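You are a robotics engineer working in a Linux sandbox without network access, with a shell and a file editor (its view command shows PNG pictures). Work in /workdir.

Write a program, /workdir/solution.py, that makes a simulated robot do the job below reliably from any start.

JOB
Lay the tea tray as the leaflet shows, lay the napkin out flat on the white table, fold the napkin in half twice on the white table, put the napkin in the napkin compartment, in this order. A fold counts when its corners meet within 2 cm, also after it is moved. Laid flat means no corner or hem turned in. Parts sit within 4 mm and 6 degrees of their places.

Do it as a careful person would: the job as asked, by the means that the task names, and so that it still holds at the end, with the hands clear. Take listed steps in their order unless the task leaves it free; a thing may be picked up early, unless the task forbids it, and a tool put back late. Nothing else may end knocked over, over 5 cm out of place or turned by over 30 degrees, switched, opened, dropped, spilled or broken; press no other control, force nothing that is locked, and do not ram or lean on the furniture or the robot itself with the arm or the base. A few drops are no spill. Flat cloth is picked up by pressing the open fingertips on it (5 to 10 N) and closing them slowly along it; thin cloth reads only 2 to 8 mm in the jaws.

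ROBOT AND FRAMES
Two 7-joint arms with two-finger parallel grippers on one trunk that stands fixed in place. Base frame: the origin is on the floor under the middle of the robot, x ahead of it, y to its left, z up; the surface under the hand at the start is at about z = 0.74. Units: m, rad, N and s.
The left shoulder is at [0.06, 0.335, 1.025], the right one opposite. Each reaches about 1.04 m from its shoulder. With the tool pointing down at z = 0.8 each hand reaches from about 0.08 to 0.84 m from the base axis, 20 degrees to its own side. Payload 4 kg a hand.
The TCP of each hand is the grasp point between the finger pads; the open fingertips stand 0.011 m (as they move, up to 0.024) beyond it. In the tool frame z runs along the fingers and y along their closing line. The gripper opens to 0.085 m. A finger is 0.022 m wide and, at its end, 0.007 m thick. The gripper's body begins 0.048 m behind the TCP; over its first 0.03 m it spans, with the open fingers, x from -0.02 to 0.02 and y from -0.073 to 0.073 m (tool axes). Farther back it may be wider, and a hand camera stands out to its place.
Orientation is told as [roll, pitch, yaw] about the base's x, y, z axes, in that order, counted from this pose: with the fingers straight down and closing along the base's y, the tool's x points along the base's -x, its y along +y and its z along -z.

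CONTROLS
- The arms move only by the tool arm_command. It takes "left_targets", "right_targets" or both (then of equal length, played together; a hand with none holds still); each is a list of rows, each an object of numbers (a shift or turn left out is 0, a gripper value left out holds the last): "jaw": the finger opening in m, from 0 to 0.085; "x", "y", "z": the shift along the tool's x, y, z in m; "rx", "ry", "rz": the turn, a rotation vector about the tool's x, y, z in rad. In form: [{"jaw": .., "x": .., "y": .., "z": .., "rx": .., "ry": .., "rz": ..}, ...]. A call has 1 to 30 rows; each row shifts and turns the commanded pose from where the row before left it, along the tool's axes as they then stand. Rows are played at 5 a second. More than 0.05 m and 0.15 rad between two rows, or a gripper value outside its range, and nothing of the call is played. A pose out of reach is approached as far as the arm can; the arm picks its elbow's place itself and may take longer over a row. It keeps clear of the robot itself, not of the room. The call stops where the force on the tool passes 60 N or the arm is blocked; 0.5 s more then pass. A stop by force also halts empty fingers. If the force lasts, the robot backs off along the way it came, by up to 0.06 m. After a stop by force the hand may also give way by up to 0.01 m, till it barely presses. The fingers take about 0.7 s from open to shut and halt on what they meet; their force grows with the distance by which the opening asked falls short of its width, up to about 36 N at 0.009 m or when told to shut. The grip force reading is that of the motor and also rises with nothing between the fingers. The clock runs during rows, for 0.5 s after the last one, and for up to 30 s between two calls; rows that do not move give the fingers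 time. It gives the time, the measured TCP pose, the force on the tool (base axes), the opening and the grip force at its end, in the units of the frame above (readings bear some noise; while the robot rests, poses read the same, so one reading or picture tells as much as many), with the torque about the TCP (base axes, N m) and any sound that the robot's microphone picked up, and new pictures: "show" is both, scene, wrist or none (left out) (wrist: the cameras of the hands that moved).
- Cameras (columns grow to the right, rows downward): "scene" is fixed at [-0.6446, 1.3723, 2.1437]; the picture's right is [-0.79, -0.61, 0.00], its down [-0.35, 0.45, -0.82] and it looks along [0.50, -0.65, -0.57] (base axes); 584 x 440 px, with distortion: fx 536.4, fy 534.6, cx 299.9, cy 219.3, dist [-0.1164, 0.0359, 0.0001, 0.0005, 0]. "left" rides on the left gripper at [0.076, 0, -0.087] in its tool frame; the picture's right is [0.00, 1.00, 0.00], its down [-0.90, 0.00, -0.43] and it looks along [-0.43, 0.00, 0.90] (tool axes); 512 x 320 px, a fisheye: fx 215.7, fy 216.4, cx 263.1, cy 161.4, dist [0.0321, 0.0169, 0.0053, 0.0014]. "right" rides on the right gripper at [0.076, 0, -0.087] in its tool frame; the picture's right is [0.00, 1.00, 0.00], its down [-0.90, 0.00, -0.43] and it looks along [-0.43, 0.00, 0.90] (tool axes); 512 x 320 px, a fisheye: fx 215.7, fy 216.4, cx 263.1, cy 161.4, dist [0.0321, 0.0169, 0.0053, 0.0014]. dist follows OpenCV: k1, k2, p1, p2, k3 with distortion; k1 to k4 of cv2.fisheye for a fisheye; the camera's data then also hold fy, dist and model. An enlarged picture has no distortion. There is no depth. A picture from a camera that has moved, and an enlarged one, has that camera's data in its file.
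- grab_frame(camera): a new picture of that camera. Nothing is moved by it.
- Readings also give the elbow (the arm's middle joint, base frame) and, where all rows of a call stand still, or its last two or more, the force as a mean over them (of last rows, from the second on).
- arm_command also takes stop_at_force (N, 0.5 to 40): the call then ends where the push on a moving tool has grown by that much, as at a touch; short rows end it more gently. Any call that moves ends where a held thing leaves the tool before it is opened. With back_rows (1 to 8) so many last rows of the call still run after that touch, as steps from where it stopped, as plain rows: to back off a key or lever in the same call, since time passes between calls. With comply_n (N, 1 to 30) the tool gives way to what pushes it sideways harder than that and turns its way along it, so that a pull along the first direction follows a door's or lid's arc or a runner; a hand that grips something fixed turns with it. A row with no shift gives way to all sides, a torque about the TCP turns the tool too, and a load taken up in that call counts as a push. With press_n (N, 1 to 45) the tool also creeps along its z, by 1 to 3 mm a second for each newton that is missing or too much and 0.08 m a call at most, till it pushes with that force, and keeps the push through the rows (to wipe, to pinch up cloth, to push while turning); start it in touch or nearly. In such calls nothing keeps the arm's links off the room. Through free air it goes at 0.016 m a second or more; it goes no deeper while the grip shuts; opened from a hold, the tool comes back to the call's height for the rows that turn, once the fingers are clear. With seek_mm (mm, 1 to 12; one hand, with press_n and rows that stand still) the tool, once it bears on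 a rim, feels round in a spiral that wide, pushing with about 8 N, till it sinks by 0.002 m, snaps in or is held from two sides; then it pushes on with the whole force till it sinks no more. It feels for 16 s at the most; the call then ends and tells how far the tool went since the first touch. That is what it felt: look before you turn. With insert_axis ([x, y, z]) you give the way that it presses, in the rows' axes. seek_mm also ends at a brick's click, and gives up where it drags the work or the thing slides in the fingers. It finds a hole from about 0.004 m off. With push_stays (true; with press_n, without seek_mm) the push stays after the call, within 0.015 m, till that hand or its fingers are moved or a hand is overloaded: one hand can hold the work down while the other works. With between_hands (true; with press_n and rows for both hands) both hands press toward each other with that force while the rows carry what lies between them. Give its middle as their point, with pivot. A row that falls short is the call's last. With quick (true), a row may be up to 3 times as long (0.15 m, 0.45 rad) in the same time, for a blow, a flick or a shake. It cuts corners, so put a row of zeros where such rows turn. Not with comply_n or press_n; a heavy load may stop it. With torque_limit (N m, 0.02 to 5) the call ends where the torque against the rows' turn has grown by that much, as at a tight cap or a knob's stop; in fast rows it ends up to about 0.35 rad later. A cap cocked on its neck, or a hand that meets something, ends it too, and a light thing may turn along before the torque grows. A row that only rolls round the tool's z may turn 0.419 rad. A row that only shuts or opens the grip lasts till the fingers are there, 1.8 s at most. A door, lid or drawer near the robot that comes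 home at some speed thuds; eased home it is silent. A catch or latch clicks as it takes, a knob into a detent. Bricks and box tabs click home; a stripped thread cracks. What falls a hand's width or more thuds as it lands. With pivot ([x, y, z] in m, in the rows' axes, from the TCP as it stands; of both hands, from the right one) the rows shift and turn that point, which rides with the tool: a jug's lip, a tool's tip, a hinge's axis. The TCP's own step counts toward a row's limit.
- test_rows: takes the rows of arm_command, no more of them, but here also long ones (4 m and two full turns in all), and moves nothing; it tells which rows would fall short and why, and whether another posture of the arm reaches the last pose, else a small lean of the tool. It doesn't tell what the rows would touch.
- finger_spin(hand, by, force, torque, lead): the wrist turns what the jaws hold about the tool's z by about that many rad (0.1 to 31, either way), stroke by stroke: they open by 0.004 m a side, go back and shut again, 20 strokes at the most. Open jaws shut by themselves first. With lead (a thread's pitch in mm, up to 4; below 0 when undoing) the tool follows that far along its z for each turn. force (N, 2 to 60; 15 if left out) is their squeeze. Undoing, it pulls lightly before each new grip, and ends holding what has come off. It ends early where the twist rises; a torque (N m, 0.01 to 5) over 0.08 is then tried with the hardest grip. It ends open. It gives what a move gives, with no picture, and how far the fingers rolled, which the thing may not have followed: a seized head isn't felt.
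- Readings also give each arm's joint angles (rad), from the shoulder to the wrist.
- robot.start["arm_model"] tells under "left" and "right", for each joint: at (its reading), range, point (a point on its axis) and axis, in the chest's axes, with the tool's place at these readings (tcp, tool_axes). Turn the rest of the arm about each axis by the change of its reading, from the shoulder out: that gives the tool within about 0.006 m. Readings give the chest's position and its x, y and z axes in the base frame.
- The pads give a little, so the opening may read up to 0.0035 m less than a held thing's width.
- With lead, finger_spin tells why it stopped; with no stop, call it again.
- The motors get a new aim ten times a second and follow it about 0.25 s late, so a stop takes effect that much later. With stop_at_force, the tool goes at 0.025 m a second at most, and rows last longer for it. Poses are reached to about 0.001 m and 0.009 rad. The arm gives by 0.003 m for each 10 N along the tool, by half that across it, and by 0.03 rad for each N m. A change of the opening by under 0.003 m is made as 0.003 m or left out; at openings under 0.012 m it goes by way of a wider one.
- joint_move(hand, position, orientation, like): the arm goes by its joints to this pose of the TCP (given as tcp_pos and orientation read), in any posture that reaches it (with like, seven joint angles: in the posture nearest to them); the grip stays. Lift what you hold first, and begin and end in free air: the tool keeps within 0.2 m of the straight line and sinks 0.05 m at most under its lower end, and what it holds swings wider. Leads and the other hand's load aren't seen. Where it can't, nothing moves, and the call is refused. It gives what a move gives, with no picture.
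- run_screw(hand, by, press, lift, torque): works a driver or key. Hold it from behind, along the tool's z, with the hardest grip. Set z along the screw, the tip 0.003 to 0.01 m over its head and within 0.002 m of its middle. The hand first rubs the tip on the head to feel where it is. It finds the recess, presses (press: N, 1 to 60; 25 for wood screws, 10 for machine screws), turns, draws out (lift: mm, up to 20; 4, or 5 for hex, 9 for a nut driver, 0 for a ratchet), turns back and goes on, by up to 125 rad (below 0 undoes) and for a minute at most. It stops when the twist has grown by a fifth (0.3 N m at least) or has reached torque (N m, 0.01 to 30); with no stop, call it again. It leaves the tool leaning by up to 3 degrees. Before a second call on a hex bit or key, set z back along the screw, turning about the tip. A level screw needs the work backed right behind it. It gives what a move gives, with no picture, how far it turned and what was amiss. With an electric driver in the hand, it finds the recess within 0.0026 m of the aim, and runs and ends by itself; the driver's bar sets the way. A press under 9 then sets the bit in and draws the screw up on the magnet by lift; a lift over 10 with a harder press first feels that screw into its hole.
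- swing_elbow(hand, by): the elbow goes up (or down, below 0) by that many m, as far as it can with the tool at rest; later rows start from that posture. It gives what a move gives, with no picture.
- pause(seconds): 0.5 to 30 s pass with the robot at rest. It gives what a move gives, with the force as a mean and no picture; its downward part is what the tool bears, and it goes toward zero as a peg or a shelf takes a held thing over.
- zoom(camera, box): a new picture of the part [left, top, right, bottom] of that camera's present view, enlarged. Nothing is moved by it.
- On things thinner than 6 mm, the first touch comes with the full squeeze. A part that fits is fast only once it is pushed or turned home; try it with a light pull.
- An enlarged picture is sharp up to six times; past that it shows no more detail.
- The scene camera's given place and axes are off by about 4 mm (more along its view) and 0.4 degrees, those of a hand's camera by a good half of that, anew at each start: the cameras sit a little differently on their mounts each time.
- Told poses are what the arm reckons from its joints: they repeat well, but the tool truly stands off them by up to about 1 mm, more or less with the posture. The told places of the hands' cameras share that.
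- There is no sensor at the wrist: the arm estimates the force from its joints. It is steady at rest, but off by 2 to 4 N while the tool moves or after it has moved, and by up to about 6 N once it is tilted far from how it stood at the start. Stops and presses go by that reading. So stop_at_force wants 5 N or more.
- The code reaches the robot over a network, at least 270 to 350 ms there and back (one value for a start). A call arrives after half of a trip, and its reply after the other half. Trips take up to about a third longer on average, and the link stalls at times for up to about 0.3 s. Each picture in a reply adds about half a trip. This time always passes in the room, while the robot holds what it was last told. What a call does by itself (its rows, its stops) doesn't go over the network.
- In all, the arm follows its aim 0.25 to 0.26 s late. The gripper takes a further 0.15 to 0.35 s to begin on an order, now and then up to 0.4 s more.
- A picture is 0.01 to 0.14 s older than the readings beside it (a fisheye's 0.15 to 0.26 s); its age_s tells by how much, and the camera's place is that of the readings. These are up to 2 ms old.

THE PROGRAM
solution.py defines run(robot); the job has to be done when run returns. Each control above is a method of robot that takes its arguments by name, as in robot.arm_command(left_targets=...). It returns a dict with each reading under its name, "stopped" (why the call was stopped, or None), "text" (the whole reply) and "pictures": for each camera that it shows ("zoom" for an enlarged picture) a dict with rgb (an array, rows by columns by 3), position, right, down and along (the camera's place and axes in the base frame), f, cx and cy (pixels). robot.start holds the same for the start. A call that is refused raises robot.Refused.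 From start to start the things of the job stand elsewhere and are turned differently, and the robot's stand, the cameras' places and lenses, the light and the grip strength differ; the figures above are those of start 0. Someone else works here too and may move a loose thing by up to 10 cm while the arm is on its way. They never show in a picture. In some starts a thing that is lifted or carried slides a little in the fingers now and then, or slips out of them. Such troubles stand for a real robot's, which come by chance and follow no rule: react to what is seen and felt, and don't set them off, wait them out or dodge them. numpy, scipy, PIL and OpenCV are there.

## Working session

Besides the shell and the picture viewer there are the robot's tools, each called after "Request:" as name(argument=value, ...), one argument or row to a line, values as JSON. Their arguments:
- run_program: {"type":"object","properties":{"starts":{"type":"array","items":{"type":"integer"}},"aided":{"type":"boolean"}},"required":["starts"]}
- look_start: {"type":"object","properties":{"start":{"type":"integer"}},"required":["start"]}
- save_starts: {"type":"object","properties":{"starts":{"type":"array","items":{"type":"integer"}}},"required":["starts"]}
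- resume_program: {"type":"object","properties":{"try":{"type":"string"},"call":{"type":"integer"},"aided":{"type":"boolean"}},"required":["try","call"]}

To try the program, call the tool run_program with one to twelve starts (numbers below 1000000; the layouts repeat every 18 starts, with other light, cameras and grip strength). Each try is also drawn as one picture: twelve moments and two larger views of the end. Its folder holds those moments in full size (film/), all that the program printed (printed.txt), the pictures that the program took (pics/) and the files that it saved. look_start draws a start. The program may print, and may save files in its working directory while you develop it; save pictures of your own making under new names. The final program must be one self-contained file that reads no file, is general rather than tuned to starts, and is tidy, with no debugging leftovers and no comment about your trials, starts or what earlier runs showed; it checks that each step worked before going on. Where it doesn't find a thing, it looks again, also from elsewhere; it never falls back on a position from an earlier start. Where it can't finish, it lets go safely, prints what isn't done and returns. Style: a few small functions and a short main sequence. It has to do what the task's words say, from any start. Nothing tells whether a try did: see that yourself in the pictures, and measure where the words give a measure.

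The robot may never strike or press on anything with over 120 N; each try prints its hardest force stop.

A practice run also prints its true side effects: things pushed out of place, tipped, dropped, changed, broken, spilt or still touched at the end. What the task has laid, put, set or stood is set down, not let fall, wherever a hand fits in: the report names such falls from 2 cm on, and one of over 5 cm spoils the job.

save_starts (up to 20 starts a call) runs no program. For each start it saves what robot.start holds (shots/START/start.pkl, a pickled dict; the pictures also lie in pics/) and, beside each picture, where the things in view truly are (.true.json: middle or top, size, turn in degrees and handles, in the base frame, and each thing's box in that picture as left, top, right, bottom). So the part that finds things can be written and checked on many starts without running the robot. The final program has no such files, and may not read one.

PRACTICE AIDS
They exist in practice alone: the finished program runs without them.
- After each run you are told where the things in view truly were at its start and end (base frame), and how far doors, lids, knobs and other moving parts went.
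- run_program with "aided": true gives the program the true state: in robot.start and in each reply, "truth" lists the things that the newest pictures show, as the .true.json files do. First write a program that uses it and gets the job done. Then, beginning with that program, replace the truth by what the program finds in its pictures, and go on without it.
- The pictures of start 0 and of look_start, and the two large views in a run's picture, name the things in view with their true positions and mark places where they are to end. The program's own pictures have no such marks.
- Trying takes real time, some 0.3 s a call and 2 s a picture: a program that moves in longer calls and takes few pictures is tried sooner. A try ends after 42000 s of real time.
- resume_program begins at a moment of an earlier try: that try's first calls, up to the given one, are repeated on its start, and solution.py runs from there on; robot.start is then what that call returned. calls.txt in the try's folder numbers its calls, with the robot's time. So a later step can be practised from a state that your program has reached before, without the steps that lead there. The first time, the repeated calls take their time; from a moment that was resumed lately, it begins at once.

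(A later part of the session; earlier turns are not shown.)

```bash
cd /workdir; for s in 0 1 2 3; do echo "=== $s"; grep -v '^  laid\|stretch to' runs/039_start$s/log.txt | sed -e 's/, /,/g' | cut -c1-190; done
```

```text
=== 0
VIEW 0 area 0.22 sides [110,119,111,191] misfit [13,12] (('open 0.21',[[0.492,0.134,0.741],[0.442,0.212,0.745],[0.367,0.141,0.741],[0.504,0.073,0.741]]),0.804)
DO untangle real 24
VIEW 1 area 0.22 sides [121,111,108,193] misfit [10,14] (('open 0.21',[[0.492,0.134,0.741],[0.442,0.212,0.745],[0.367,0.141,0.741],[0.504,0.073,0.741]]),0.804)
  pinched t 25.4 real 110 | l jaw 2.0 p [0.395,0.132,0.794] yaw 153 tilt 0 F [2,0,3]
VIEW 2 area 0.26 sides [208,136,186,73] misfit [37,22] (('open 0.30',[[0.45,0.167,0.747],[0.498,0.216,0.743],[0.453,0.478,0.751],[0.39,0.215,0.758]]),0.787)
VIEW 3 area 0.32 sides [198,150,135,272] misfit [44,23] (('open 0.31',[[0.45,0.167,0.747],[0.498,0.216,0.743],[0.455,0.474,0.75],[0.39,0.214,0.757]]),0.787)
  pinched t 63.1 real 407 | l jaw 2.9 p [0.453,0.441,0.793] yaw 262 tilt 0 F [1,0,2]
VIEW 4 area 0.31 sides [289,138,131,142] misfit [36,19] (('open 0.35',[[0.373,0.151,0.741],[0.471,0.269,0.74],[0.456,0.476,0.766],[0.432,0.218,0.743]]),0.773)
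VIEW 5 area 0.36 sides [356,160,263,81] misfit [69,45] (('open 0.36',[[0.373,0.151,0.741],[0.471,0.269,0.74],[0.45,0.477,0.756],[0.432,0.218,0.743]]),0.771)
  pinched t 95.1 real 577 | l jaw 2.3 p [0.453,0.446,0.792] yaw 268 tilt 0 F [3,1,2]
VIEW 6 area 0.30 sides [254,170,172,59] misfit [10,12] (('open 0.32',[[0.4,0.129,0.753],[0.48,0.237,0.741],[0.46,0.482,0.76],[0.429,0.232,0.743]]),0.779)
  pinched t 129.4 real 881 | r jaw 2.0 p [0.41,0.158,0.792] yaw -107 tilt 0 F [-1,1,0]
VIEW 7 area 0.34 sides [69,347,149,259] misfit [63,41] (('open 0.35',[[0.349,0.037,0.75],[0.42,0.227,0.741],[0.335,0.416,0.748],[0.38,0.161,0.744]]),0.773)
  pinched t 153.3 real 1090 | l jaw 1.6 p [0.414,0.163,0.796] yaw 162 tilt 20 F [2,0,1]
  STOPPED stopped in row 6 (left hand): the force on the tool changed by as much as was asked; the commanded pose now li
VIEW 8 area 0.59 sides [167,248,177,278] misfit [6,12] (('open 0.57',[[0.622,0.057,0.741],[0.448,0.1,0.741],[0.333,0.272,0.78],[0.582,0.202,0.755]]),0.78)
DO lay_again real 1254 [-0.1,-1.0] False
  pinched t 201.6 real 1383 | l jaw 1.6 p [0.34,0.255,0.793] yaw 173 tilt 4 F [1,1,1] | r jaw 4.0 p [0.582,0.225,0.79] yaw -187 tilt 20 F [-2,0,0]
VIEW 9 area 0.72 sides [187,264,215,274] misfit [17,15] (('open 0.70',[[0.427,0.024,0.741],[0.402,0.236,0.741],[0.55,0.308,0.749],[0.558,0.056,0.743]]),0.764)
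DO lay_again real 1544 [-1.0,0.0] False
  pinched t 250.1 real 1697 | l jaw 2.9 p [0.568,0.293,0.794] yaw 89 tilt 0 F [1,1,2] | r jaw 2.3 p [0.564,0.052,0.792] yaw -91 tilt 0 F [-1,0,0]
VIEW 10 area 0.74 sides [221,260,193,278] misfit [12,11] (('open 0.71',[[0.47,0.034,0.743],[0.417,0.281,0.76],[0.597,0.319,0.745],[0.593,0.075,0.752]]),0.768)
DO lay_again real 1820 [1.0,0.1] False
  pinched t 292.1 real 1918 | l jaw 2.3 p [0.444,0.275,0.794] yaw 278 tilt 0 F [0,-1,2] | r jaw 1.3 p [0.473,0.054,0.793] yaw -83 tilt 0 F [0,1,1]
  STOPPED stopped in row 3 (left hand): the force on the tool changed by as much as was asked; the commanded pose now li
VIEW 11 area 0.90 sides [269,233,274,256] misfit [15,11] (('open 0.85',[[0.358,0.052,0.747],[0.325,0.313,0.741],[0.576,0.318,0.742],[0.541,0.059,0.752]]),0.759)
DO lay_again real 2035 [0.0,-1.0] False
  pinched t 344.0 real 2223 | l jaw 2.0 p [0.564,0.296,0.792] yaw 180 tilt 0 F [1,1,2] | r jaw 2.3 p [0.343,0.293,0.792] yaw -179 tilt 0 F [-1,0,1]
  STOPPED stopped in row 3 (left hand): the force on the tool changed by as much as was asked; the commanded pose now li
VIEW 12 area 0.91 sides [257,259,258,262] misfit [15,11] (('open 0.87',[[0.585,0.041,0.741],[0.323,0.043,0.741],[0.322,0.291,0.746],[0.576,0.269,0.752]]),0.758)
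DO turn_out real 2433
VIEW 13 area 0.94 sides [259,262,262,270] misfit [7,5] (('open 0.90',[[0.588,0.041,0.741],[0.325,0.044,0.741],[0.328,0.298,0.746],[0.596,0.289,0.742]]),0.757)
DO turn_out real 2535
VIEW 14 area 0.93 sides [259,264,258,266] misfit [5,4] (('open 0.90',[[0.59,0.042,0.741],[0.327,0.047,0.741],[0.335,0.303,0.746],[0.601,0.291,0.746]]),0.756)
DO untangle real 2643
VIEW 15 area 0.93 sides [259,264,258,266] misfit [4,4] (('open 0.90',[[0.59,0.042,0.741],[0.327,0.047,0.741],[0.335,0.303,0.746],[0.601,0.291,0.746]]),0.756)
  pinched t 417.2 real 2734 | l jaw 2.0 p [0.352,0.067,0.794] yaw 221 tilt 0 F [2,0,1]
  REACH left hand out of reach,approached as far as the arm can: row 16 (row 16: joint 1 at its end (1 is at the shoulder); short by 0.008 m and 0.14 rad)
PRINT Spreading the napkin: the left hand did not get to its place
SETBACK the napkin would not lie flat
end t 430.2 real 2865 | l jaw 40.0 p [0.47,0.186,0.89] yaw 164 tilt 0 F [1,0,0] | r jaw 85.1 p [0.421,-0.21,0.999] yaw -180 tilt 0 F [-1,1,1]
=== 1
VIEW 0 area 0.25 sides [140,95,121,216] misfit [14,16] (('open 0.23',[[0.606,0.104,0.741],[0.562,0.174,0.755],[0.485,0.065,0.741],[0.655,0.054,0.754]]),0.799)
DO untangle real 23
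VIEW 1 area 0.25 sides [140,96,120,216] misfit [13,16] (('open 0.23',[[0.606,0.104,0.741],[0.562,0.174,0.755],[0.485,0.065,0.741],[0.655,0.054,0.754]]),0.799)
  pinched t 23.0 real 93 | l jaw 2.0 p [0.512,0.064,0.792] yaw 182 tilt 0 F [0,0,-1]
VIEW 2 area 0.18 sides [162,38,148,164] misfit [21,24] (('open 0.25',[[0.506,0.316,0.74],[0.53,0.192,0.741],[0.523,0.422,0.757],[0.508,0.257,0.741]]),0.792)
VIEW 3 area 0.26 sides [169,152,137,126] misfit [21,15] (('open 0.26',[[0.506,0.316,0.74],[0.53,0.192,0.741],[0.525,0.425,0.742],[0.508,0.257,0.741]]),0.79)
  pinched t 52.5 real 311 | l jaw 2.0 p [0.532,0.387,0.795] yaw 110 tilt 0 F [0,0,1]
VIEW 4 area 0.28 sides [132,176,171,124] misfit [35,17] (('open 0.35',[[0.529,0.149,0.741],[0.562,0.218,0.742],[0.535,0.446,0.759],[0.418,0.229,0.741]]),0.791)
VIEW 5 area 0.37 sides [252,157,83,250] misfit [13,10] (('open 0.37',[[0.529,0.149,0.741],[0.562,0.218,0.742],[0.534,0.448,0.743],[0.418,0.229,0.741]]),0.789)
  pinched t 84.0 real 501 | l jaw 2.0 p [0.522,0.424,0.793] yaw 259 tilt 0 F [0,0,-1]
VIEW 6 area 0.34 sides [266,137,187,109] misfit [22,16] (('open 0.37',[[0.509,0.077,0.741],[0.532,0.261,0.741],[0.525,0.428,0.761],[0.502,0.177,0.759]]),0.78)
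  pinched t 113.7 real 720 | r jaw 2.4 p [0.515,0.104,0.789] yaw -98 tilt 0 F [1,0,1]
VIEW 7 area 0.49 sides [67,358,243,231] misfit [49,43] (('open 0.48',[[0.451,-0.008,0.752],[0.628,0.188,0.741],[0.45,0.374,0.748],[0.623,0.19,0.741]]),0.766)
  pinched t 135.8 real 911 | l jaw 0.0 p [0.589,0.174,0.792] yaw 187 tilt 0 F [-1,0,1]
VIEW 8 area 0.48 sides [384,236,0,270] misfit [25,26] (('open 0.48',[[0.45,-0.008,0.752],[0.631,0.178,0.741],[0.479,0.379,0.744],[0.632,0.176,0.741]]),0.761)
  pinched t 150.0 real 1042 | l jaw 2.0 p [0.568,0.165,0.793] yaw 183 tilt 0 F [0,0,1]
  STOPPED stopped in row 3 (left hand): the force on the tool changed by as much as was asked; the commanded pose now li
VIEW 9 area 0.89 sides [255,274,261,230] misfit [10,21] (('open 0.86',[[0.684,-0.016,0.741],[0.735,0.224,0.741],[0.515,0.309,0.742],[0.42,0.055,0.748]]),0.768)
DO lay_again real 1193 [0.9,-0.3] False
  pinched t 189.1 real 1256 | l jaw 2.0 p [0.526,0.284,0.792] yaw 250 tilt 0 F [1,0,-1] | r jaw 2.0 p [0.443,0.059,0.791] yaw -110 tilt 0 F [2,2,0]
VIEW 10 area 0.91 sides [233,266,260,277] misfit [4,11] (('open 0.89',[[0.714,0.008,0.741],[0.691,0.278,0.743],[0.474,0.27,0.743],[0.441,0.005,0.741]]),0.755)
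DO lay_again real 1393 [-1.0,-0.1] False
  pinched t 231.6 real 1505 | l jaw 2.0 p [0.667,0.261,0.791] yaw 95 tilt 0 F [0,0,0] | r jaw 2.0 p [0.684,0.022,0.789] yaw -86 tilt 4 F [1,1,0]
VIEW 11 area 0.99 sides [276,257,276,269] misfit [7,5] (('open 0.97',[[0.672,-0.001,0.741],[0.7,0.264,0.741],[0.43,0.273,0.741],[0.431,-0.001,0.748]]),0.754)
DO lay_again real 1651 [1.0,0.0] False
  pinched t 274.8 real 1750 | l jaw 2.0 p [0.452,0.254,0.792] yaw 90 tilt 0 F [1,0,0] | r jaw 2.0 p [0.451,0.009,0.791] yaw -89 tilt 1 F [2,0,-1]
VIEW 12 area 1.02 sides [273,266,279,276] misfit [6,8] (('open 0.99',[[0.713,-0.004,0.741],[0.713,0.27,0.743],[0.438,0.276,0.741],[0.44,0.006,0.746]]),0.753)
FLAT
VIEW 13 area 1.02 sides [272,267,279,276] misfit [6,8] (('open 0.99',[[0.713,-0.004,0.741],[0.713,0.27,0.743],[0.438,0.276,0.741],[0.44,0.006,0.746]]),0.753)
VIEW 14 area 1.02 sides [273,267,279,276] misfit [5,8] (('open 0.99',[[0.713,-0.004,0.741],[0.713,0.27,0.743],[0.438,0.276,0.741],[0.44,0.006,0.746]]),0.753)
VIEW 15 area 1.02 sides [274,266,279,276] misfit [5,8] (('open 0.99',[[0.713,-0.004,0.741],[0.713,0.27,0.743],[0.438,0.276,0.741],[0.44,0.006,0.746]]),0.753)
VIEW 16 area 1.02 sides [273,266,278,276] misfit [5,8] (('open 0.99',[[0.713,-0.004,0.741],[0.713,0.27,0.743],[0.438,0.276,0.741],[0.44,0.006,0.746]]),0.753)
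seen-true centre [ 0.6 -1.8] [ 1.7 -0.9 -0.9  1.2 -3.4 -0.8]
DO fold_once real 1870
  pinched t 322.2 real 1931 | l jaw 2.0 p [0.572,0.257,0.791] yaw 91 tilt 0 F [0,0,1] | r jaw 2.0 p [0.577,0.012,0.79] yaw -88 tilt 0 F [2,1,1]
VIEW 17 area 0.53 sides [285,141,278,138] misfit [6,5] (('open 0.52 PAIRS',[(2,1,[-6,11]),(3,0,[-13,8])],[0.458,0.137,0.744]),0.755)
DO fold_twice real 2000
  pinched t 354.2 real 2151 | l jaw 2.7 p [0.573,0.142,0.783] yaw 179 tilt 0 F [0,0,0] | r jaw 2.7 p [0.465,0.142,0.779] yaw -0 tilt 28 F [1,-1,-1]
  corners-hand [[-102,-111,-42],[-109,100,-42],[-116,108,-42],[-109,-104,-33]]
  corners-hand [[-94,-10,-143],[-95,11,-134],[-107,16,-136],[-108,-12,-128]]
VIEW 18 area 0.28 sides [146,140,145,142] misfit [5,4] (('open 0.27 SPREAD 25',[[9,8],[3,-3],[-7,8],[-6,-12]],[0.466,0.17,0.741]),0.763)
DO stow real 2296
VIEW 19 area 0.30 sides [161,142,146,151] misfit [20,13] (('open 0.28 SPREAD 32',[[10,12],[5,4],[-13,-10],[-4,-6]],[0.487,-0.096,0.747]),0.773)
end t 396.6 real 2492 | l jaw 85.3 p [0.418,0.58,1.001] yaw 180 tilt 0 F [0,2,1] | r jaw 85.3 p [0.485,-0.18,0.979] yaw -180 tilt 10 F [2,-1,1]
=== 2
VIEW 0 area 0.24 sides [135,154,74,204] misfit [18,13] (('open 0.23',[[0.624,0.098,0.741],[0.577,0.166,0.744],[0.513,0.071,0.763],[0.655,0.009,0.741]]),0.798)
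DO untangle real 27
VIEW 1 area 0.24 sides [134,152,75,206] misfit [19,13] (('open 0.23',[[0.624,0.098,0.741],[0.577,0.166,0.744],[0.513,0.071,0.763],[0.655,0.009,0.741]]),0.798)
  pinched t 30.1 real 186 | l jaw 3.2 p [0.54,0.07,0.795] yaw 197 tilt 0 F [1,0,-1]
PRINT Spreading the napkin: the napkin is not in view
VIEW 2 area 0.18 sides [140,65,159,154] misfit [25,40] (('open 0.18',[[0.474,0.316,0.741],[0.533,0.3,0.746],[0.491,0.427,0.741],[0.421,0.296,0.741]]),0.794)
DO untangle real 456
VIEW 3 area 0.18 sides [144,61,159,156] misfit [27,36] (('open 0.18',[[0.474,0.316,0.741],[0.533,0.3,0.746],[0.491,0.427,0.741],[0.421,0.296,0.741]]),0.794)
  pinched t 68.7 real 516 | l jaw 2.4 p [0.416,0.309,0.793] yaw 240 tilt 0 F [0,-1,2]
VIEW 4 area 0.31 sides [166,138,184,139] misfit [24,16] (('open 0.36',[[0.499,0.166,0.741],[0.491,0.13,0.741],[0.516,0.306,0.741],[0.454,0.415,0.747]]),0.785)
VIEW 5 area 0.38 sides [255,142,158,190] misfit [25,15] (('open 0.36',[[0.499,0.166,0.741],[0.491,0.13,0.741],[0.516,0.306,0.741],[0.455,0.414,0.745]]),0.783)
  pinched t 103.3 real 777 | l jaw 3.2 p [0.481,0.399,0.793] yaw 124 tilt 0 F [1,0,1]
VIEW 6 area 0.29 sides [148,152,155,145] misfit [26,19] (('open 0.34',[[0.482,0.181,0.746],[0.494,0.138,0.741],[0.456,0.31,0.741],[0.487,0.421,0.741]]),0.774)
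VIEW 7 area 0.38 sides [246,161,143,214] misfit [32,18] (('open 0.36',[[0.482,0.181,0.746],[0.494,0.138,0.741],[0.456,0.31,0.741],[0.512,0.418,0.744]]),0.775)
  pinched t 137.9 real 1037 | l jaw 7.6 p [0.493,0.407,0.795] yaw 130 tilt 0 F [0,2,0]
VIEW 8 area 0.36 sides [160,162,191,151] misfit [27,20] (('open 0.43',[[0.505,0.183,0.741],[0.514,0.121,0.744],[0.48,0.318,0.741],[0.504,0.412,0.741]]),0.772)
  pinched t 164.4 real 1280 | r jaw 1.3 p [0.51,0.15,0.79] yaw -78 tilt 0 F [-1,1,0]
VIEW 9 area 0.60 sides [75,319,248,273] misfit [17,10] (('open 0.58',[[0.597,0.144,0.741],[0.408,-0.011,0.748],[0.506,0.221,0.764],[0.431,0.356,0.744]]),0.764)
  pinched t 189.5 real 1477 | l jaw 2.0 p [0.559,0.136,0.792] yaw 163 tilt 0 F [2,2,0]
PRINT Spreading the napkin: the right hand has no hold of the napkin
VIEW 10 area 0.21 sides [120,204,93,119] misfit [26,16] (('open 0.20',[[0.583,0.169,0.762],[0.629,0.088,0.741],[0.406,0.144,0.748],[0.602,0.129,0.741]]),0.78)
DO untangle real 1610
VIEW 11 area 0.21 sides [122,206,94,116] misfit [26,16] (('open 0.20',[[0.583,0.169,0.762],[0.629,0.088,0.741],[0.406,0.144,0.748],[0.602,0.129,0.741]]),0.78)
  pinched t 224.5 real 1720 | l jaw 2.8 p [0.453,0.137,0.792] yaw 174 tilt 0 F [0,0,0]
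VIEW 12 area 0.29 sides [270,631,353,126] misfit [353,50] (('open 0.36',[[0.431,0.062,0.741],[0.462,0.252,0.74],[0.486,0.442,0.761],[0.506,0.267,0.741]]),0.771)
VIEW 13 area 0.29 sides [270,564,286,126] misfit [287,48] (('open 0.36',[[0.431,0.062,0.741],[0.462,0.252,0.74],[0.486,0.442,0.761],[0.506,0.267,0.741]]),0.771)
  pinched t 262.2 real 2008 | r jaw 2.8 p [0.438,0.095,0.79] yaw -90 tilt 0 F [-1,1,0]
VIEW 14 area 0.34 sides [287,129,647,372] misfit [299,61] (('open 0.34',[[0.392,-0.012,0.761],[0.534,0.18,0.746],[0.413,0.375,0.743],[0.534,0.177,0.746]]),0.774)
  pinched t 285.1 real 2244 | l jaw 1.5 p [0.5,0.164,0.793] yaw 182 tilt 0 F [0,0,2]
  STOPPED stopped in row 3 (left hand): the force on the tool changed by as much as was asked; the commanded pose now li
VIEW 15 area 0.76 sides [209,254,239,245] misfit [5,15] (('open 0.73',[[0.712,-0.012,0.741],[0.507,0.03,0.741],[0.474,0.257,0.741],[0.708,0.236,0.749]]),0.759)
DO lay_again real 2455 [-0.1,-1.0] False
  pinched t 341.7 real 2670 | l jaw 2.8 p [0.47,0.233,0.795] yaw 175 tilt 28 F [1,0,1] | r jaw 2.0 p [0.693,0.216,0.791] yaw -176 tilt 33 F [-2,0,0]
VIEW 16 area 1.00 sides [274,277,269,266] misfit [8,6] (('open 0.96',[[0.433,0.013,0.751],[0.427,0.288,0.741],[0.696,0.281,0.741],[0.702,0.021,0.746]]),0.754)
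DO turn_out real 2879
VIEW 17 area 0.99 sides [271,276,266,268] misfit [7,6] (('open 0.95',[[0.434,0.016,0.75],[0.422,0.29,0.741],[0.691,0.283,0.741],[0.702,0.024,0.744]]),0.754)
FLAT
VIEW 18 area 1.00 sides [273,277,267,268] misfit [7,6] (('open 0.95',[[0.434,0.016,0.75],[0.422,0.29,0.741],[0.691,0.283,0.741],[0.702,0.024,0.744]]),0.754)
VIEW 19 area 1.00 sides [271,276,267,268] misfit [7,5] (('open 0.95',[[0.434,0.016,0.75],[0.422,0.29,0.741],[0.691,0.283,0.741],[0.702,0.024,0.744]]),0.754)
VIEW 20 area 1.00 sides [272,277,268,269] misfit [7,6] (('open 0.95',[[0.434,0.016,0.75],[0.422,0.29,0.741],[0.691,0.283,0.741],[0.702,0.024,0.744]]),0.754)
VIEW 21 area 0.99 sides [270,275,265,266] misfit [7,6] (('open 0.95',[[0.434,0.016,0.75],[0.422,0.29,0.741],[0.691,0.283,0.741],[0.702,0.024,0.744]]),0.754)
seen-true centre [2.6 4.3] [-1.6  2.2  2.5 -2.3 -1.8 -0.6]
DO fold_once real 3002
  pinched t 417.6 real 3081 | l jaw 2.0 p [0.557,0.277,0.792] yaw 92 tilt 0 F [1,0,0] | r jaw 1.5 p [0.568,0.039,0.791] yaw -88 tilt 0 F [-1,0,1]
VIEW 22 area 0.51 sides [138,273,133,276] misfit [3,4] (('open 0.49 PAIRS',[(2,1,[8,-6]),(3,0,[8,1])],[0.423,0.131,0.748]),0.756)
DO fold_twice real 3165
  pinched t 468.5 real 3569 | l jaw 2.4 p [0.538,0.143,0.783] yaw 180 tilt 0 F [1,1,-1] | r jaw 2.8 p [0.433,0.141,0.782] yaw 0 tilt 28 F [-2,0,-1]
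  corners-hand [[-129,-108,-33],[-113,91,-32],[-102,92,-32],[-122,-110,-42]]
  corners-hand [[-122,-5,-138],[-106,24,-119],[-85,19,-135],[-114,7,-137]]
VIEW 23 area 0.29 sides [168,139,140,142] misfit [15,12] (('open 0.27 SPREAD 45',[[-19,-9],[3,-2],[21,7],[-6,4]],[0.42,0.163,0.747]),0.773)
DO stow real 3679
VIEW 24 area 0.28 sides [139,155,132,146] misfit [9,7] (('open 0.27 SPREAD 50',[[-25,6],[12,-19],[22,3],[-10,12]],[0.443,-0.1,0.755]),0.789)
end t 509.5 real 3842 | l jaw 84.8 p [0.421,0.579,1.0] yaw 180 tilt 0 F [0,-1,1] | r jaw 85.3 p [0.436,-0.179,0.979] yaw -180 tilt 10 F [-2,-1,0]
=== 3
VIEW 0 area 0.22 sides [135,189,101,93] misfit [13,19] (('open 0.22',[[0.596,0.203,0.741],[0.561,0.266,0.755],[0.448,0.284,0.744],[0.58,0.165,0.741]]),0.794)
DO untangle real 23
VIEW 1 area 0.22 sides [136,189,100,92] misfit [15,19] (('open 0.22',[[0.596,0.203,0.741],[0.561,0.266,0.755],[0.448,0.284,0.744],[0.58,0.165,0.741]]),0.794)
  pinched t 29.2 real 140 | l jaw 2.3 p [0.476,0.259,0.791] yaw 138 tilt 0 F [-1,2,-2]
VIEW 2 area 0.22 sides [120,132,218,97] misfit [35,17] (('open 0.25',[[0.524,0.256,0.741],[0.5,0.273,0.741],[0.514,0.482,0.755],[0.573,0.25,0.755]]),0.785)
VIEW 3 area 0.27 sides [230,141,224,97] misfit [31,31] (('open 0.27',[[0.524,0.256,0.741],[0.5,0.273,0.741],[0.506,0.478,0.745],[0.573,0.249,0.755]]),0.783)
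  pinched t 58.0 real 343 | l jaw 2.0 p [0.536,0.454,0.793] yaw 135 tilt 0 F [-2,1,0]
VIEW 4 area 0.44 sides [252,158,233,146] misfit [57,37] (('open 0.48',[[0.507,0.112,0.741],[0.541,0.228,0.741],[0.538,0.487,0.759],[0.591,0.253,0.748]]),0.767)
VIEW 5 area 0.43 sides [251,157,232,147] misfit [57,37] (('open 0.48',[[0.507,0.112,0.741],[0.541,0.228,0.741],[0.538,0.487,0.759],[0.591,0.253,0.748]]),0.767)
  pinched t 87.5 real 562 | r jaw 2.3 p [0.51,0.143,0.789] yaw -92 tilt 0 F [0,-1,0]
VIEW 6 area 0.55 sides [406,21,259,290] misfit [34,36] (('open 0.55',[[0.462,0.039,0.758],[0.625,0.231,0.751],[0.449,0.429,0.749],[0.564,0.21,0.743]]),0.763)
  pinched t 109.0 real 738 | l jaw 0.8 p [0.589,0.217,0.791] yaw 183 tilt 0 F [-2,2,-2]
VIEW 7 area 0.54 sides [302,90,247,272] misfit [23,12] (('open 0.54',[[0.463,0.039,0.758],[0.629,0.206,0.75],[0.488,0.426,0.748],[0.566,0.199,0.742]]),0.763)
  pinched t 122.9 real 847 | l jaw 2.0 p [0.568,0.204,0.791] yaw 166 tilt 0 F [-3,3,-1]
  STOPPED stopped in row 5 (left hand): the force on the tool changed by as much as was asked; the commanded pose now li
VIEW 8 area 0.96 sides [275,266,259,262] misfit [5,8] (('open 0.95',[[0.697,0.045,0.744],[0.735,0.3,0.749],[0.474,0.359,0.743],[0.428,0.089,0.741]]),0.753)
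DO lay_again real 995 [1.0,-0.2] False
  pinched t 167.4 real 1081 | l jaw 2.0 p [0.494,0.338,0.791] yaw 262 tilt 0 F [-1,3,-1] | r jaw 2.0 p [0.458,0.103,0.792] yaw -99 tilt 0 F [0,0,0]
VIEW 9 area 0.99 sides [275,270,269,265] misfit [5,4] (('open 0.97',[[0.713,0.044,0.744],[0.708,0.312,0.75],[0.445,0.32,0.741],[0.438,0.046,0.741]]),0.751)
FLAT
VIEW 10 area 0.99 sides [276,269,268,265] misfit [5,4] (('open 0.97',[[0.713,0.044,0.744],[0.708,0.312,0.75],[0.445,0.32,0.741],[0.438,0.046,0.741]]),0.751)
VIEW 11 area 0.99 sides [276,270,269,264] misfit [5,4] (('open 0.97',[[0.713,0.044,0.744],[0.708,0.312,0.75],[0.445,0.32,0.741],[0.438,0.046,0.741]]),0.751)
VIEW 12 area 0.99 sides [276,270,268,264] misfit [5,5] (('open 0.97',[[0.713,0.044,0.744],[0.708,0.312,0.75],[0.445,0.32,0.741],[0.438,0.046,0.741]]),0.751)
VIEW 13 area 1.00 sides [277,271,270,266] misfit [5,4] (('open 0.97',[[0.713,0.044,0.744],[0.708,0.312,0.75],[0.445,0.32,0.741],[0.438,0.046,0.741]]),0.751)
seen-true centre [-1.6  3. ] [ 0.3  0.6 -1.9 -2.1  0.2  0. ]
DO fold_once real 1244
  pinched t 236.5 real 1418 | l jaw 2.0 p [0.573,0.304,0.791] yaw 89 tilt 0 F [0,1,-1] | r jaw 2.0 p [0.57,0.063,0.79] yaw -90 tilt 0 F [-1,-1,0]
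VIEW 14 area 0.52 sides [279,143,275,132] misfit [7,7] (('open 0.51 PAIRS',[(2,1,[-4,-6]),(3,0,[28,-8])],[0.46,0.182,0.742]),0.755)
DO fold_twice real 1500
  pinched t 270.3 real 1666 | l jaw 2.3 p [0.575,0.191,0.782] yaw 179 tilt 0 F [0,1,2] | r jaw 2.7 p [0.472,0.191,0.779] yaw -0 tilt 28 F [-2,-2,0]
  corners-hand [[-127,-106,-37],[-108,91,-41],[-113,90,-41],[-92,-118,-41]]
  corners-hand [[-134,-37,-120],[-99,13,-121],[-101,19,-115],[-90,-27,-144]]
VIEW 15 area 0.26 sides [165,135,133,130] misfit [10,9] (('open 0.25 SPREAD 42',[[-23,-1],[4,-1],[-1,-2],[19,5]],[0.464,0.217,0.743]),0.777)
DO stow real 1780
VIEW 16 area 0.29 sides [152,136,148,156] misfit [10,7] (('open 0.28 SPREAD 38',[[-21,12],[5,-5],[-2,-20],[17,13]],[0.488,-0.064,0.75]),0.767)
end t 321.1 real 1974 | l jaw 84.6 p [0.419,0.58,1.001] yaw 180 tilt 0 F [-1,0,0] | r jaw 85.0 p [0.484,-0.13,0.978] yaw -180 tilt 10 F [0,-2,-1]
```

```bash
cd /workdir && for s in 4 5 6 7; do echo "=== $s"; grep -v '^  laid\|stretch to\|STOPPED stopped in' runs/039_start$s/log.txt | sed -e 's/, /,/g; s/sides \[[0-9,]*\] //; s/ F \[[-0-9,]*\]//g' | sed -E "s/\(\('(open [0-9.]+)',\[\[0.*/\1/" | cut -c1-170; done
```

```text
=== 4
VIEW 0 area 0.25 misfit [15,21] open 0.24
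DO untangle real 25
VIEW 1 area 0.25 misfit [15,22] open 0.24
  pinched t 27.4 real 132 | l jaw 2.3 p [0.426,0.167,0.792] yaw 140 tilt 0
VIEW 2 area 0.34 misfit [17,13] open 0.38
VIEW 3 area 0.34 misfit [17,13] open 0.38
  pinched t 58.3 real 420 | r jaw 2.9 p [0.413,0.1,0.791] yaw -116 tilt 0
VIEW 4 area 0.42 misfit [13,14] open 0.42
  pinched t 80.5 real 618 | l jaw 1.6 p [0.514,0.15,0.79] yaw 171 tilt 0
VIEW 5 area 0.65 misfit [12,33] open 0.64
DO untangle real 789
VIEW 6 area 0.65 misfit [12,32] open 0.64
  pinched t 127.5 real 900 | l jaw 3.6 p [0.664,0.027,0.788] yaw 133 tilt 0
VIEW 7 area 0.34 misfit [30,20] open 0.37
VIEW 8 area 0.34 misfit [30,19] open 0.38
  pinched t 155.9 real 1152 | r jaw 2.9 p [0.498,0.106,0.791] yaw -87 tilt 0
VIEW 9 area 0.43 misfit [136,80] open 0.43
  pinched t 179.4 real 1374 | l jaw 0.0 p [0.512,0.182,0.792] yaw 199 tilt 0
VIEW 10 area 0.42 misfit [23,21] open 0.42
  pinched t 195.4 real 1525 | l jaw 2.0 p [0.497,0.16,0.792] yaw 193 tilt 0
VIEW 11 area 0.76 misfit [20,15] open 0.74
DO untangle real 1714
VIEW 12 area 0.76 misfit [20,15] open 0.74
  pinched t 238.1 real 1765 | l jaw 2.0 p [0.676,0.016,0.788] yaw 123 tilt 0
VIEW 13 area 0.32 misfit [39,22] open 0.37
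VIEW 14 area 0.32 misfit [39,21] open 0.37
  pinched t 268.8 real 2010 | r jaw 2.3 p [0.44,0.111,0.792] yaw -110 tilt 0
VIEW 15 area 0.39 misfit [33,27] open 0.41
  pinched t 290.8 real 2263 | l jaw 2.0 p [0.5,0.128,0.792] yaw 174 tilt 4
VIEW 16 area 0.67 misfit [20,21] open 0.66
DO lay_again real 2501 [-0.1,-1.0] False
  pinched t 337.0 real 2630 | l jaw 1.6 p [0.455,0.197,0.793] yaw 175 tilt 16 | r jaw 2.0 p [0.666,0.177,0.791] yaw -185 tilt 24
VIEW 17 area 0.90 misfit [27,20] open 0.88
DO untangle real 2815
VIEW 18 area 0.90 misfit [27,20] open 0.88
  pinched t 381.4 real 2940 | l jaw 2.0 p [0.671,0.24,0.79] yaw 231 tilt 1
VIEW 19 area 0.37 misfit [28,16] open 0.41
VIEW 20 area 0.37 misfit [29,17] open 0.41
  pinched t 411.2 real 3222 | r jaw 3.6 p [0.414,0.106,0.792] yaw -96 tilt 0
VIEW 21 area 0.45 misfit [20,13] open 0.45
  pinched t 433.1 real 3452 | l jaw 0.0 p [0.508,0.144,0.791] yaw 173 tilt 1
VIEW 22 area 0.44 misfit [23,18] open 0.44
  pinched t 447.4 real 3601 | l jaw 1.6 p [0.501,0.135,0.793] yaw 193 tilt 8
VIEW 23 area 0.81 misfit [28,20] open 0.80
DO untangle real 3799
VIEW 24 area 0.82 misfit [27,19] open 0.80
  pinched t 488.5 real 3868 | l jaw 2.0 p [0.475,0.24,0.791] yaw 127 tilt 0
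VIEW 25 area 0.33 misfit [30,20] open 0.38
VIEW 26 area 0.33 misfit [30,21] open 0.38
  pinched t 519.3 real 4176 | r jaw 2.9 p [0.469,0.071,0.789] yaw -103 tilt 0
VIEW 27 area 0.48 misfit [38,35] open 0.47
  pinched t 539.6 real 4378 | l jaw 1.6 p [0.53,0.155,0.792] yaw 189 tilt 0
VIEW 28 area 0.77 misfit [25,19] open 0.76
DO lay_again real 4517 [-1.0,0.0] False
  pinched t 586.5 real 4620 | l jaw 2.0 p [0.67,0.24,0.79] yaw 89 tilt 0 | r jaw 2.0 p [0.666,0.01,0.79] yaw -91 tilt 0
VIEW 29 area 0.82 misfit [24,21] open 0.80
DO lay_again real 4740 [-0.1,-1.0] False
  pinched t 626.1 real 4847 | l jaw 2.0 p [0.455,0.266,0.793] yaw 174 tilt 24 | r jaw 2.0 p [0.672,0.247,0.791] yaw -168 tilt 32
SETBACK the napkin would not lie flat
end t 652.2 real 5035 | l jaw 20.0 p [0.465,0.228,0.842] yaw 270 tilt 0 | r jaw 19.6 p [0.466,0.022,0.842] yaw -90 tilt 0
=== 5
VIEW 0 area 0.21 misfit [23,14] open 0.19
DO untangle real 21
VIEW 1 area 0.21 misfit [23,13] open 0.19
  pinched t 24.1 real 107 | l jaw 2.3 p [0.41,0.249,0.794] yaw 238 tilt 0
VIEW 2 area 0.41 misfit [21,15] open 0.47
VIEW 3 area 0.53 misfit [31,18] open 0.51
  pinched t 53.1 real 328 | l jaw 1.3 p [0.494,0.187,0.792] yaw 120 tilt 0
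PRINT Spreading the napkin: the left hand has no hold of the napkin
VIEW 4 area 0.26 misfit [39,17] open 0.25
DO untangle real 425
VIEW 5 area 0.26 misfit [36,15] open 0.25
  pinched t 86.4 real 511 | l jaw 8.8 p [0.472,0.07,0.792] yaw 96 tilt 0
VIEW 6 area 0.26 misfit [22,13] open 0.33
VIEW 7 area 0.36 misfit [27,16] open 0.35
  pinched t 119.6 real 727 | l jaw 2.0 p [0.454,0.465,0.793] yaw 132 tilt 0
VIEW 8 area 0.30 misfit [24,17] open 0.34
VIEW 9 area 0.38 misfit [28,18] open 0.36
  pinched t 151.0 real 901 | l jaw 10.4 p [0.468,0.449,0.792] yaw 263 tilt 0
VIEW 10 area 0.32 misfit [25,17] open 0.39
  pinched t 181.7 real 1154 | r jaw 1.6 p [0.496,0.233,0.789] yaw -80 tilt 4
VIEW 11 area 0.41 misfit [33,32] open 0.41
  pinched t 207.9 real 1384 | l jaw 2.0 p [0.441,0.146,0.795] yaw 160 tilt 12
VIEW 12 area 0.81 misfit [4,8] open 0.79
DO lay_again real 1572 [0.0,1.0] False
  pinched t 257.4 real 1709 | l jaw 2.3 p [0.344,0.082,0.793] yaw 178 tilt 0 | r jaw 10.1 p [0.586,0.075,0.789] yaw -182 tilt 0
VIEW 13 area 0.99 misfit [13,8] open 0.95
DO turn_out real 1824
VIEW 14 area 0.99 misfit [8,6] open 0.96
DO turn_out real 1888
VIEW 15 area 0.99 misfit [6,8] open 0.95
FLAT
VIEW 16 area 0.99 misfit [6,8] open 0.95
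VIEW 17 area 0.99 misfit [7,7] open 0.95
VIEW 18 area 0.99 misfit [6,7] open 0.95
VIEW 19 area 0.98 misfit [6,8] open 0.95
seen-true centre [-2.3  2.9] [ 3.1 -0.3  1.5  1.   3.2  0.7]
DO fold_once real 1977
  pinched t 349.5 real 2039 | l jaw 2.0 p [0.401,0.321,0.791] yaw 97 tilt 0 | r jaw 2.0 p [0.434,0.085,0.79] yaw -83 tilt 0
VIEW 20 area 0.51 misfit [9,6] (('open 0.50 PAIRS',[(1,0,[-10,5]),(3,2,[-1,-1])],[0.414,0.18,0.744]),0.765)
DO fold_twice real 2109
  pinched t 414.9 real 2770 | l jaw 2.9 p [0.523,0.19,0.784] yaw 181 tilt 0 | r jaw 68.4 p [0.44,0.19,0.752] yaw 1 tilt 28
  corners-hand [[-97,-121,-42],[-97,-118,-41],[-88,106,-35],[-92,104,-43]]
SETBACK stopped in row 3 (right hand): the held thing left the tool; the commanded pose is now the measured one
end t 417.2 real 2803 | l jaw 2.9 p [0.522,0.243,0.856] yaw 181 tilt 0 | r jaw 10.1 p [0.44,0.242,0.832] yaw 1 tilt 28
=== 6
VIEW 0 area 0.20 misfit [28,13] open 0.20
DO untangle real 39
VIEW 1 area 0.20 misfit [30,12] open 0.20
  pinched t 36.3 real 176 | l jaw 8.5 p [0.62,0.317,0.79] yaw 256 tilt 0
VIEW 2 area 0.33 misfit [16,13] open 0.39
VIEW 3 area 0.40 misfit [41,19] open 0.40
  pinched t 67.0 real 404 | l jaw 2.3 p [0.481,0.445,0.791] yaw 108 tilt 0
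VIEW 4 area 0.29 misfit [31,17] open 0.33
VIEW 5 area 0.36 misfit [40,17] open 0.35
  pinched t 103.2 real 645 | l jaw 2.9 p [0.482,0.444,0.794] yaw 272 tilt 0
VIEW 6 area 0.33 misfit [24,16] open 0.38
  pinched t 129.1 real 910 | r jaw 2.0 p [0.555,0.215,0.791] yaw -67 tilt 16
VIEW 7 area 0.48 misfit [26,11] open 0.47
  pinched t 153.8 real 1142 | l jaw 2.0 p [0.536,0.217,0.792] yaw 194 tilt 0
VIEW 8 area 0.75 misfit [7,14] open 0.74
DO lay_again real 1283 [1.0,0.3] False
  pinched t 195.6 real 1403 | l jaw 1.6 p [0.481,0.274,0.792] yaw 285 tilt 0 | r jaw 2.0 p [0.541,0.056,0.791] yaw -75 tilt 0
VIEW 9 area 0.88 misfit [5,9] open 0.86
DO lay_again real 1551 [-1.0,0.0] False
  pinched t 239.9 real 1662 | l jaw 2.0 p [0.638,0.298,0.79] yaw 88 tilt 0 | r jaw 2.0 p [0.63,0.066,0.789] yaw -92 tilt 0
VIEW 10 area 0.85 misfit [7,8] open 0.83
DO lay_again real 1796 [1.0,0.0] False
  pinched t 278.9 real 1866 | l jaw 2.0 p [0.474,0.294,0.792] yaw 92 tilt 0 | r jaw 2.3 p [0.481,0.063,0.791] yaw -88 tilt 0
VIEW 11 area 0.89 misfit [7,11] open 0.88
DO lay_again real 1979 [-1.0,0.1] False
  pinched t 318.2 real 2063 | l jaw 2.0 p [0.642,0.295,0.791] yaw 86 tilt 1 | r jaw 2.0 p [0.629,0.058,0.79] yaw -93 tilt 0
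VIEW 12 area 0.90 misfit [6,18] open 0.89
DO untangle real 2228
VIEW 13 area 0.90 misfit [6,17] open 0.89
  pinched t 356.8 real 2329 | l jaw 2.0 p [0.481,0.072,0.792] yaw 226 tilt 0
VIEW 14 area 0.33 misfit [28,19] open 0.40
VIEW 15 area 0.42 misfit [49,24] open 0.40
  pinched t 388.8 real 2616 | l jaw 2.0 p [0.428,0.198,0.794] yaw 214 tilt 0
VIEW 16 area 0.40 misfit [29,16] open 0.48
VIEW 17 area 0.50 misfit [11,10] open 0.49
  pinched t 424.1 real 2905 | l jaw 2.9 p [0.488,0.478,0.793] yaw 278 tilt 0
VIEW 18 area 0.51 misfit [68,43] open 0.56
  pinched t 448.9 real 3116 | r jaw 2.0 p [0.446,0.125,0.791] yaw -93 tilt 0
VIEW 19 area 0.48 misfit [12,8] open 0.49
  pinched t 470.0 real 3319 | l jaw 2.0 p [0.544,0.225,0.793] yaw 185 tilt 0
VIEW 20 area 0.90 misfit [10,16] open 0.88
DO lay_again real 3456 [1.0,-0.1] False
  pinched t 507.1 real 3577 | l jaw 2.3 p [0.473,0.312,0.792] yaw 265 tilt 0 | r jaw 2.0 p [0.454,0.092,0.79] yaw -95 tilt 0
VIEW 21 area 0.88 misfit [8,16] open 0.86
DO lay_again real 3747 [1.0,0.1] False
  pinched t 546.2 real 3847 | l jaw 2.0 p [0.442,0.302,0.793] yaw 273 tilt 0 | r jaw 2.0 p [0.452,0.076,0.792] yaw -87 tilt 0
SETBACK the napkin would not lie flat
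end t 570.0 real 4028 | l jaw 20.0 p [0.649,0.303,0.842] yaw 90 tilt 0 | r jaw 20.0 p [0.651,0.071,0.842] yaw -90 tilt 4
=== 7
VIEW 0 area 0.26 misfit [33,36] open 0.24
DO untangle real 23
VIEW 1 area 0.26 misfit [33,37] open 0.24
  pinched t 23.2 real 84 | l jaw 2.0 p [0.379,0.274,0.791] yaw 100 tilt 0
VIEW 2 area 0.42 misfit [31,22] open 0.47
VIEW 3 area 0.43 misfit [31,21] open 0.47
  pinched t 49.7 real 321 | r jaw 2.0 p [0.484,0.194,0.788] yaw -76 tilt 0
VIEW 4 area 0.50 misfit [98,71] open 0.48
  pinched t 73.0 real 519 | l jaw 1.7 p [0.461,0.241,0.793] yaw 161 tilt 0
VIEW 5 area 0.80 misfit [20,13] open 0.77
DO lay_again real 671 [-0.1,-1.0] False
  pinched t 126.1 real 821 | l jaw 2.0 p [0.4,0.334,0.794] yaw 175 tilt 12 | r jaw 2.9 p [0.634,0.314,0.791] yaw -168 tilt 40
  REACH left hand out of reach,approached as far as the arm can: row 3 (row 3: the arm would meet the other arm; short by 0.023 m and 0.0 rad)
PRINT Spreading the napkin: the left hand did not get to its place
VIEW 6 area 0.34 misfit [15,13] open 0.33
DO untangle real 888
VIEW 7 area 0.34 misfit [15,13] open 0.33
  pinched t 149.4 real 970 | l jaw 1.7 p [0.422,0.217,0.793] yaw 217 tilt 0
VIEW 8 area 0.37 misfit [26,16] open 0.44
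VIEW 9 area 0.47 misfit [30,28] open 0.45
  pinched t 182.6 real 1170 | l jaw 2.3 p [0.513,0.261,0.79] yaw 107 tilt 0
VIEW 10 area 0.34 misfit [32,20] open 0.40
VIEW 11 area 0.43 misfit [30,19] open 0.41
  pinched t 222.2 real 1479 | l jaw 2.0 p [0.45,0.514,0.791] yaw 216 tilt 0
VIEW 12 area 0.38 misfit [31,25] open 0.43
  pinched t 255.6 real 1776 | r jaw 2.0 p [0.487,0.227,0.79] yaw -77 tilt 0
VIEW 13 area 0.40 misfit [434,230] open 0.39
  pinched t 278.5 real 1973 | l jaw 1.7 p [0.467,0.277,0.792] yaw 200 tilt 0
VIEW 14 area 0.92 misfit [11,7] open 0.86
DO lay_again real 2138 [0.0,-1.0] False
  pinched t 323.2 real 2230 | l jaw 2.0 p [0.645,0.335,0.789] yaw 182 tilt 0 | r jaw 2.0 p [0.412,0.328,0.791] yaw -178 tilt 16
VIEW 15 area 0.99 misfit [19,14] open 0.95
DO turn_out real 2434
VIEW 16 area 0.96 misfit [21,16] open 0.91
DO lay_again real 2535 [0.0,-1.0] True
  pinched t 386.1 real 2723 | l jaw 2.0 p [0.641,0.333,0.79] yaw 181 tilt 0 | r jaw 1.7 p [0.394,0.328,0.79] yaw -179 tilt 12
VIEW 17 area 0.89 misfit [23,15] open 0.86
DO lay_again real 2864 [0.0,1.0] False
  pinched t 424.3 real 3003 | l jaw 2.0 p [0.414,0.123,0.791] yaw 179 tilt 0 | r jaw 2.3 p [0.63,0.12,0.788] yaw -181 tilt 4
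VIEW 18 area 0.90 misfit [25,16] open 0.87
DO lay_again real 3223 [-0.0,1.0] False
  pinched t 478.0 real 3419 | l jaw 2.0 p [0.635,0.128,0.791] yaw 182 tilt 0 | r jaw 2.0 p [0.393,0.121,0.792] yaw -178 tilt 0
SETBACK the napkin would not lie flat
end t 496.6 real 3555 | l jaw 20.0 p [0.42,0.351,0.841] yaw 270 tilt 0 | r jaw 20.0 p [0.42,0.121,0.841] yaw -90 tilt 0
```

```bash
cd /workdir && cat mont.py; R=runs/039_start; python3 mont.py 6 300 ${R}1/v16.png ${R}1/v17.png ${R}1/v18.png ${R}1/v19.png ${R}0/v13.png ${R}0/v14.png ${R}2/v21.png ${R}2/v22.png ${R}2/v23.png ${R}2/v24.png ${R}0/v11.png ${R}0/v12.png ${R}3/v13.png ${R}3/v14.png ${R}3/v15.png ${R}3/v16.png ${R}0/v09.png ${R}0/v10.png
```

```text
import sys,cv2,numpy as np,glob
def mont(files,out,cols=3,size=None,label=True):
    ims=[]
    for f in files:
        im=cv2.imread(f) if isinstance(f,str) else f
        if size: 
            s=size/max(im.shape[:2]); im=cv2.resize(im,None,fx=s,fy=s,interpolation=cv2.INTER_AREA if s<1 else cv2.INTER_CUBIC)
        if label and isinstance(f,str): cv2.putText(im,f.split('/')[-1][:-4],(3,14),0,0.45,(0,0,255),1)
        ims.append(im)
    h=max(i.shape[0] for i in ims); w=max(i.shape[1] for i in ims)
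    rows=(len(ims)+cols-1)//cols
    M=np.zeros((rows*h,min(cols,len(ims))*w,3),np.uint8)
    for k,im in enumerate(ims):
        M[k//cols*h:k//cols*h+im.shape[0],k%cols*w:k%cols*w+im.shape[1]]=im
    cv2.imwrite(out,M)
if __name__=='__main__':
    cols=int(sys.argv[1]); size=int(sys.argv[2])
    mont(sys.argv[3:],'tmp/a.png',cols,size or None)
```

View /workdir/tmp/a.png

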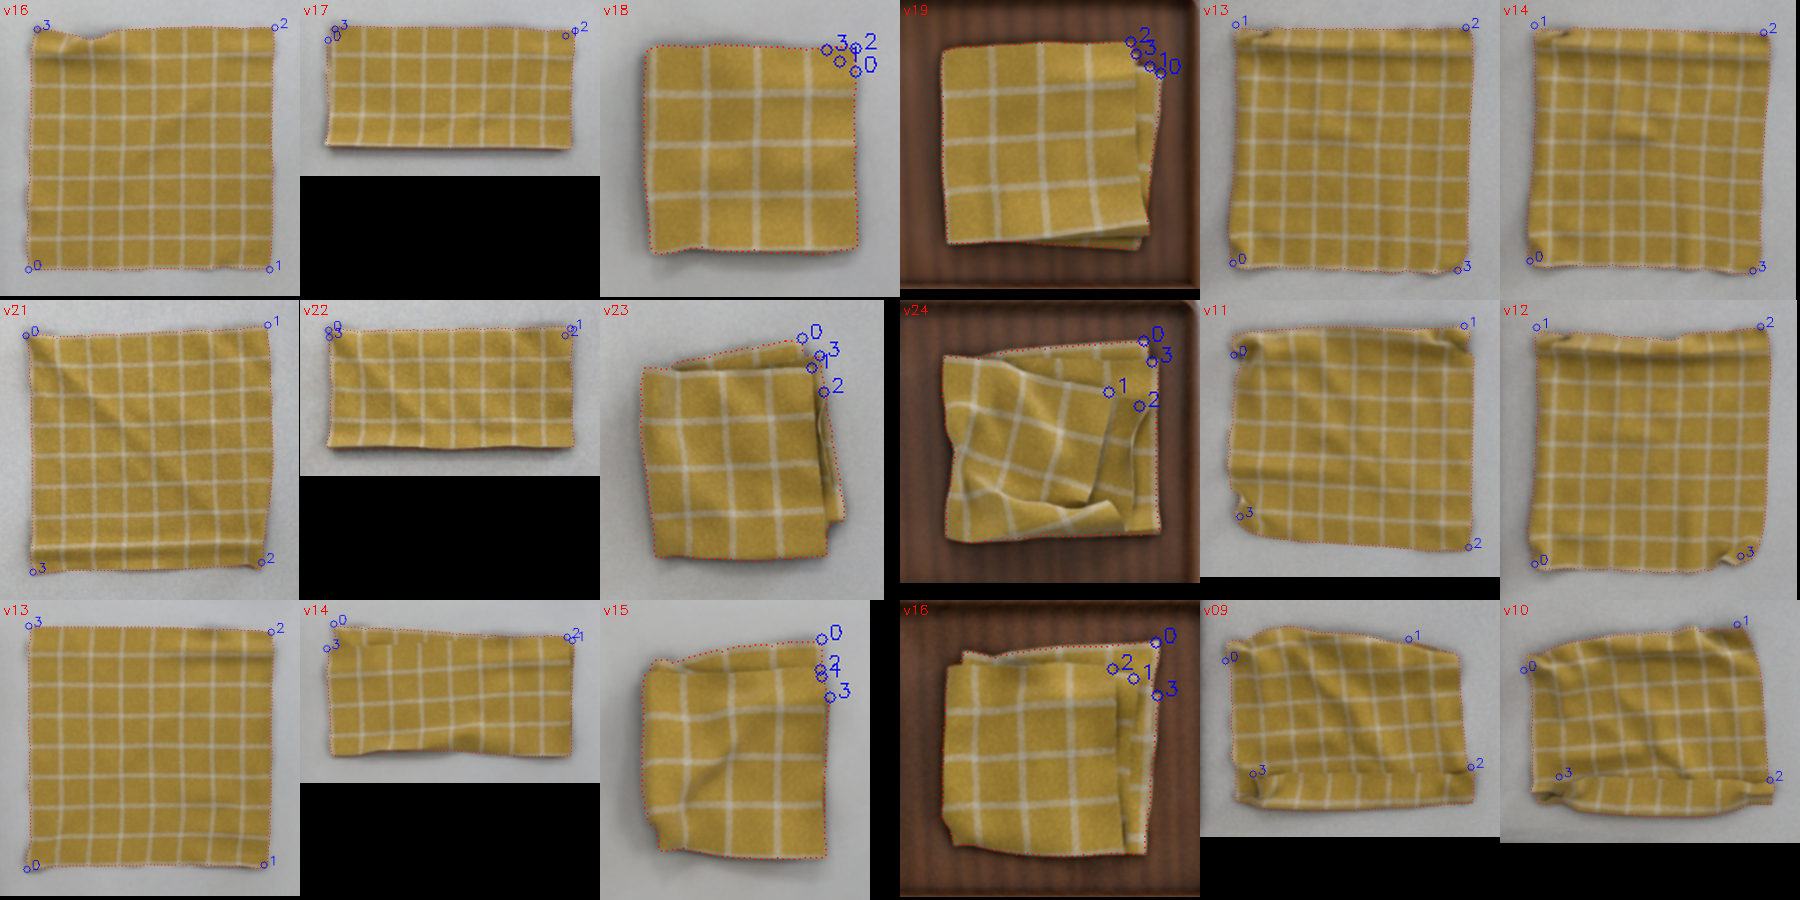

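```bash
cd /workdir; R=runs/039_start; python3 mont.py 8 230 ${R}4/v{04,05,10,11,15,16,17,22}.png ${R}4/v{23,27,28,29}.png ${R}6/v{07,08,09,10,11,12,19,20,21}.png ${R}7/v{04,05,13,14,15,16,17,18}.png ${R}5/v{12,13,15}.png; python3 -c "import mujoco" 2>&1; pip list 2>/dev/null | head -40; which gcc g++ cc clang
```

```text
which: no gcc in (/usr/local/sbin:/usr/local/bin:/usr/sbin:/usr/bin:/sbin:/bin)
which: no g++ in (/usr/local/sbin:/usr/local/bin:/usr/sbin:/usr/bin:/sbin:/bin)
which: no cc in (/usr/local/sbin:/usr/local/bin:/usr/sbin:/usr/bin:/sbin:/bin)
which: no clang in (/usr/local/sbin:/usr/local/bin:/usr/sbin:/usr/bin:/sbin:/bin)
```

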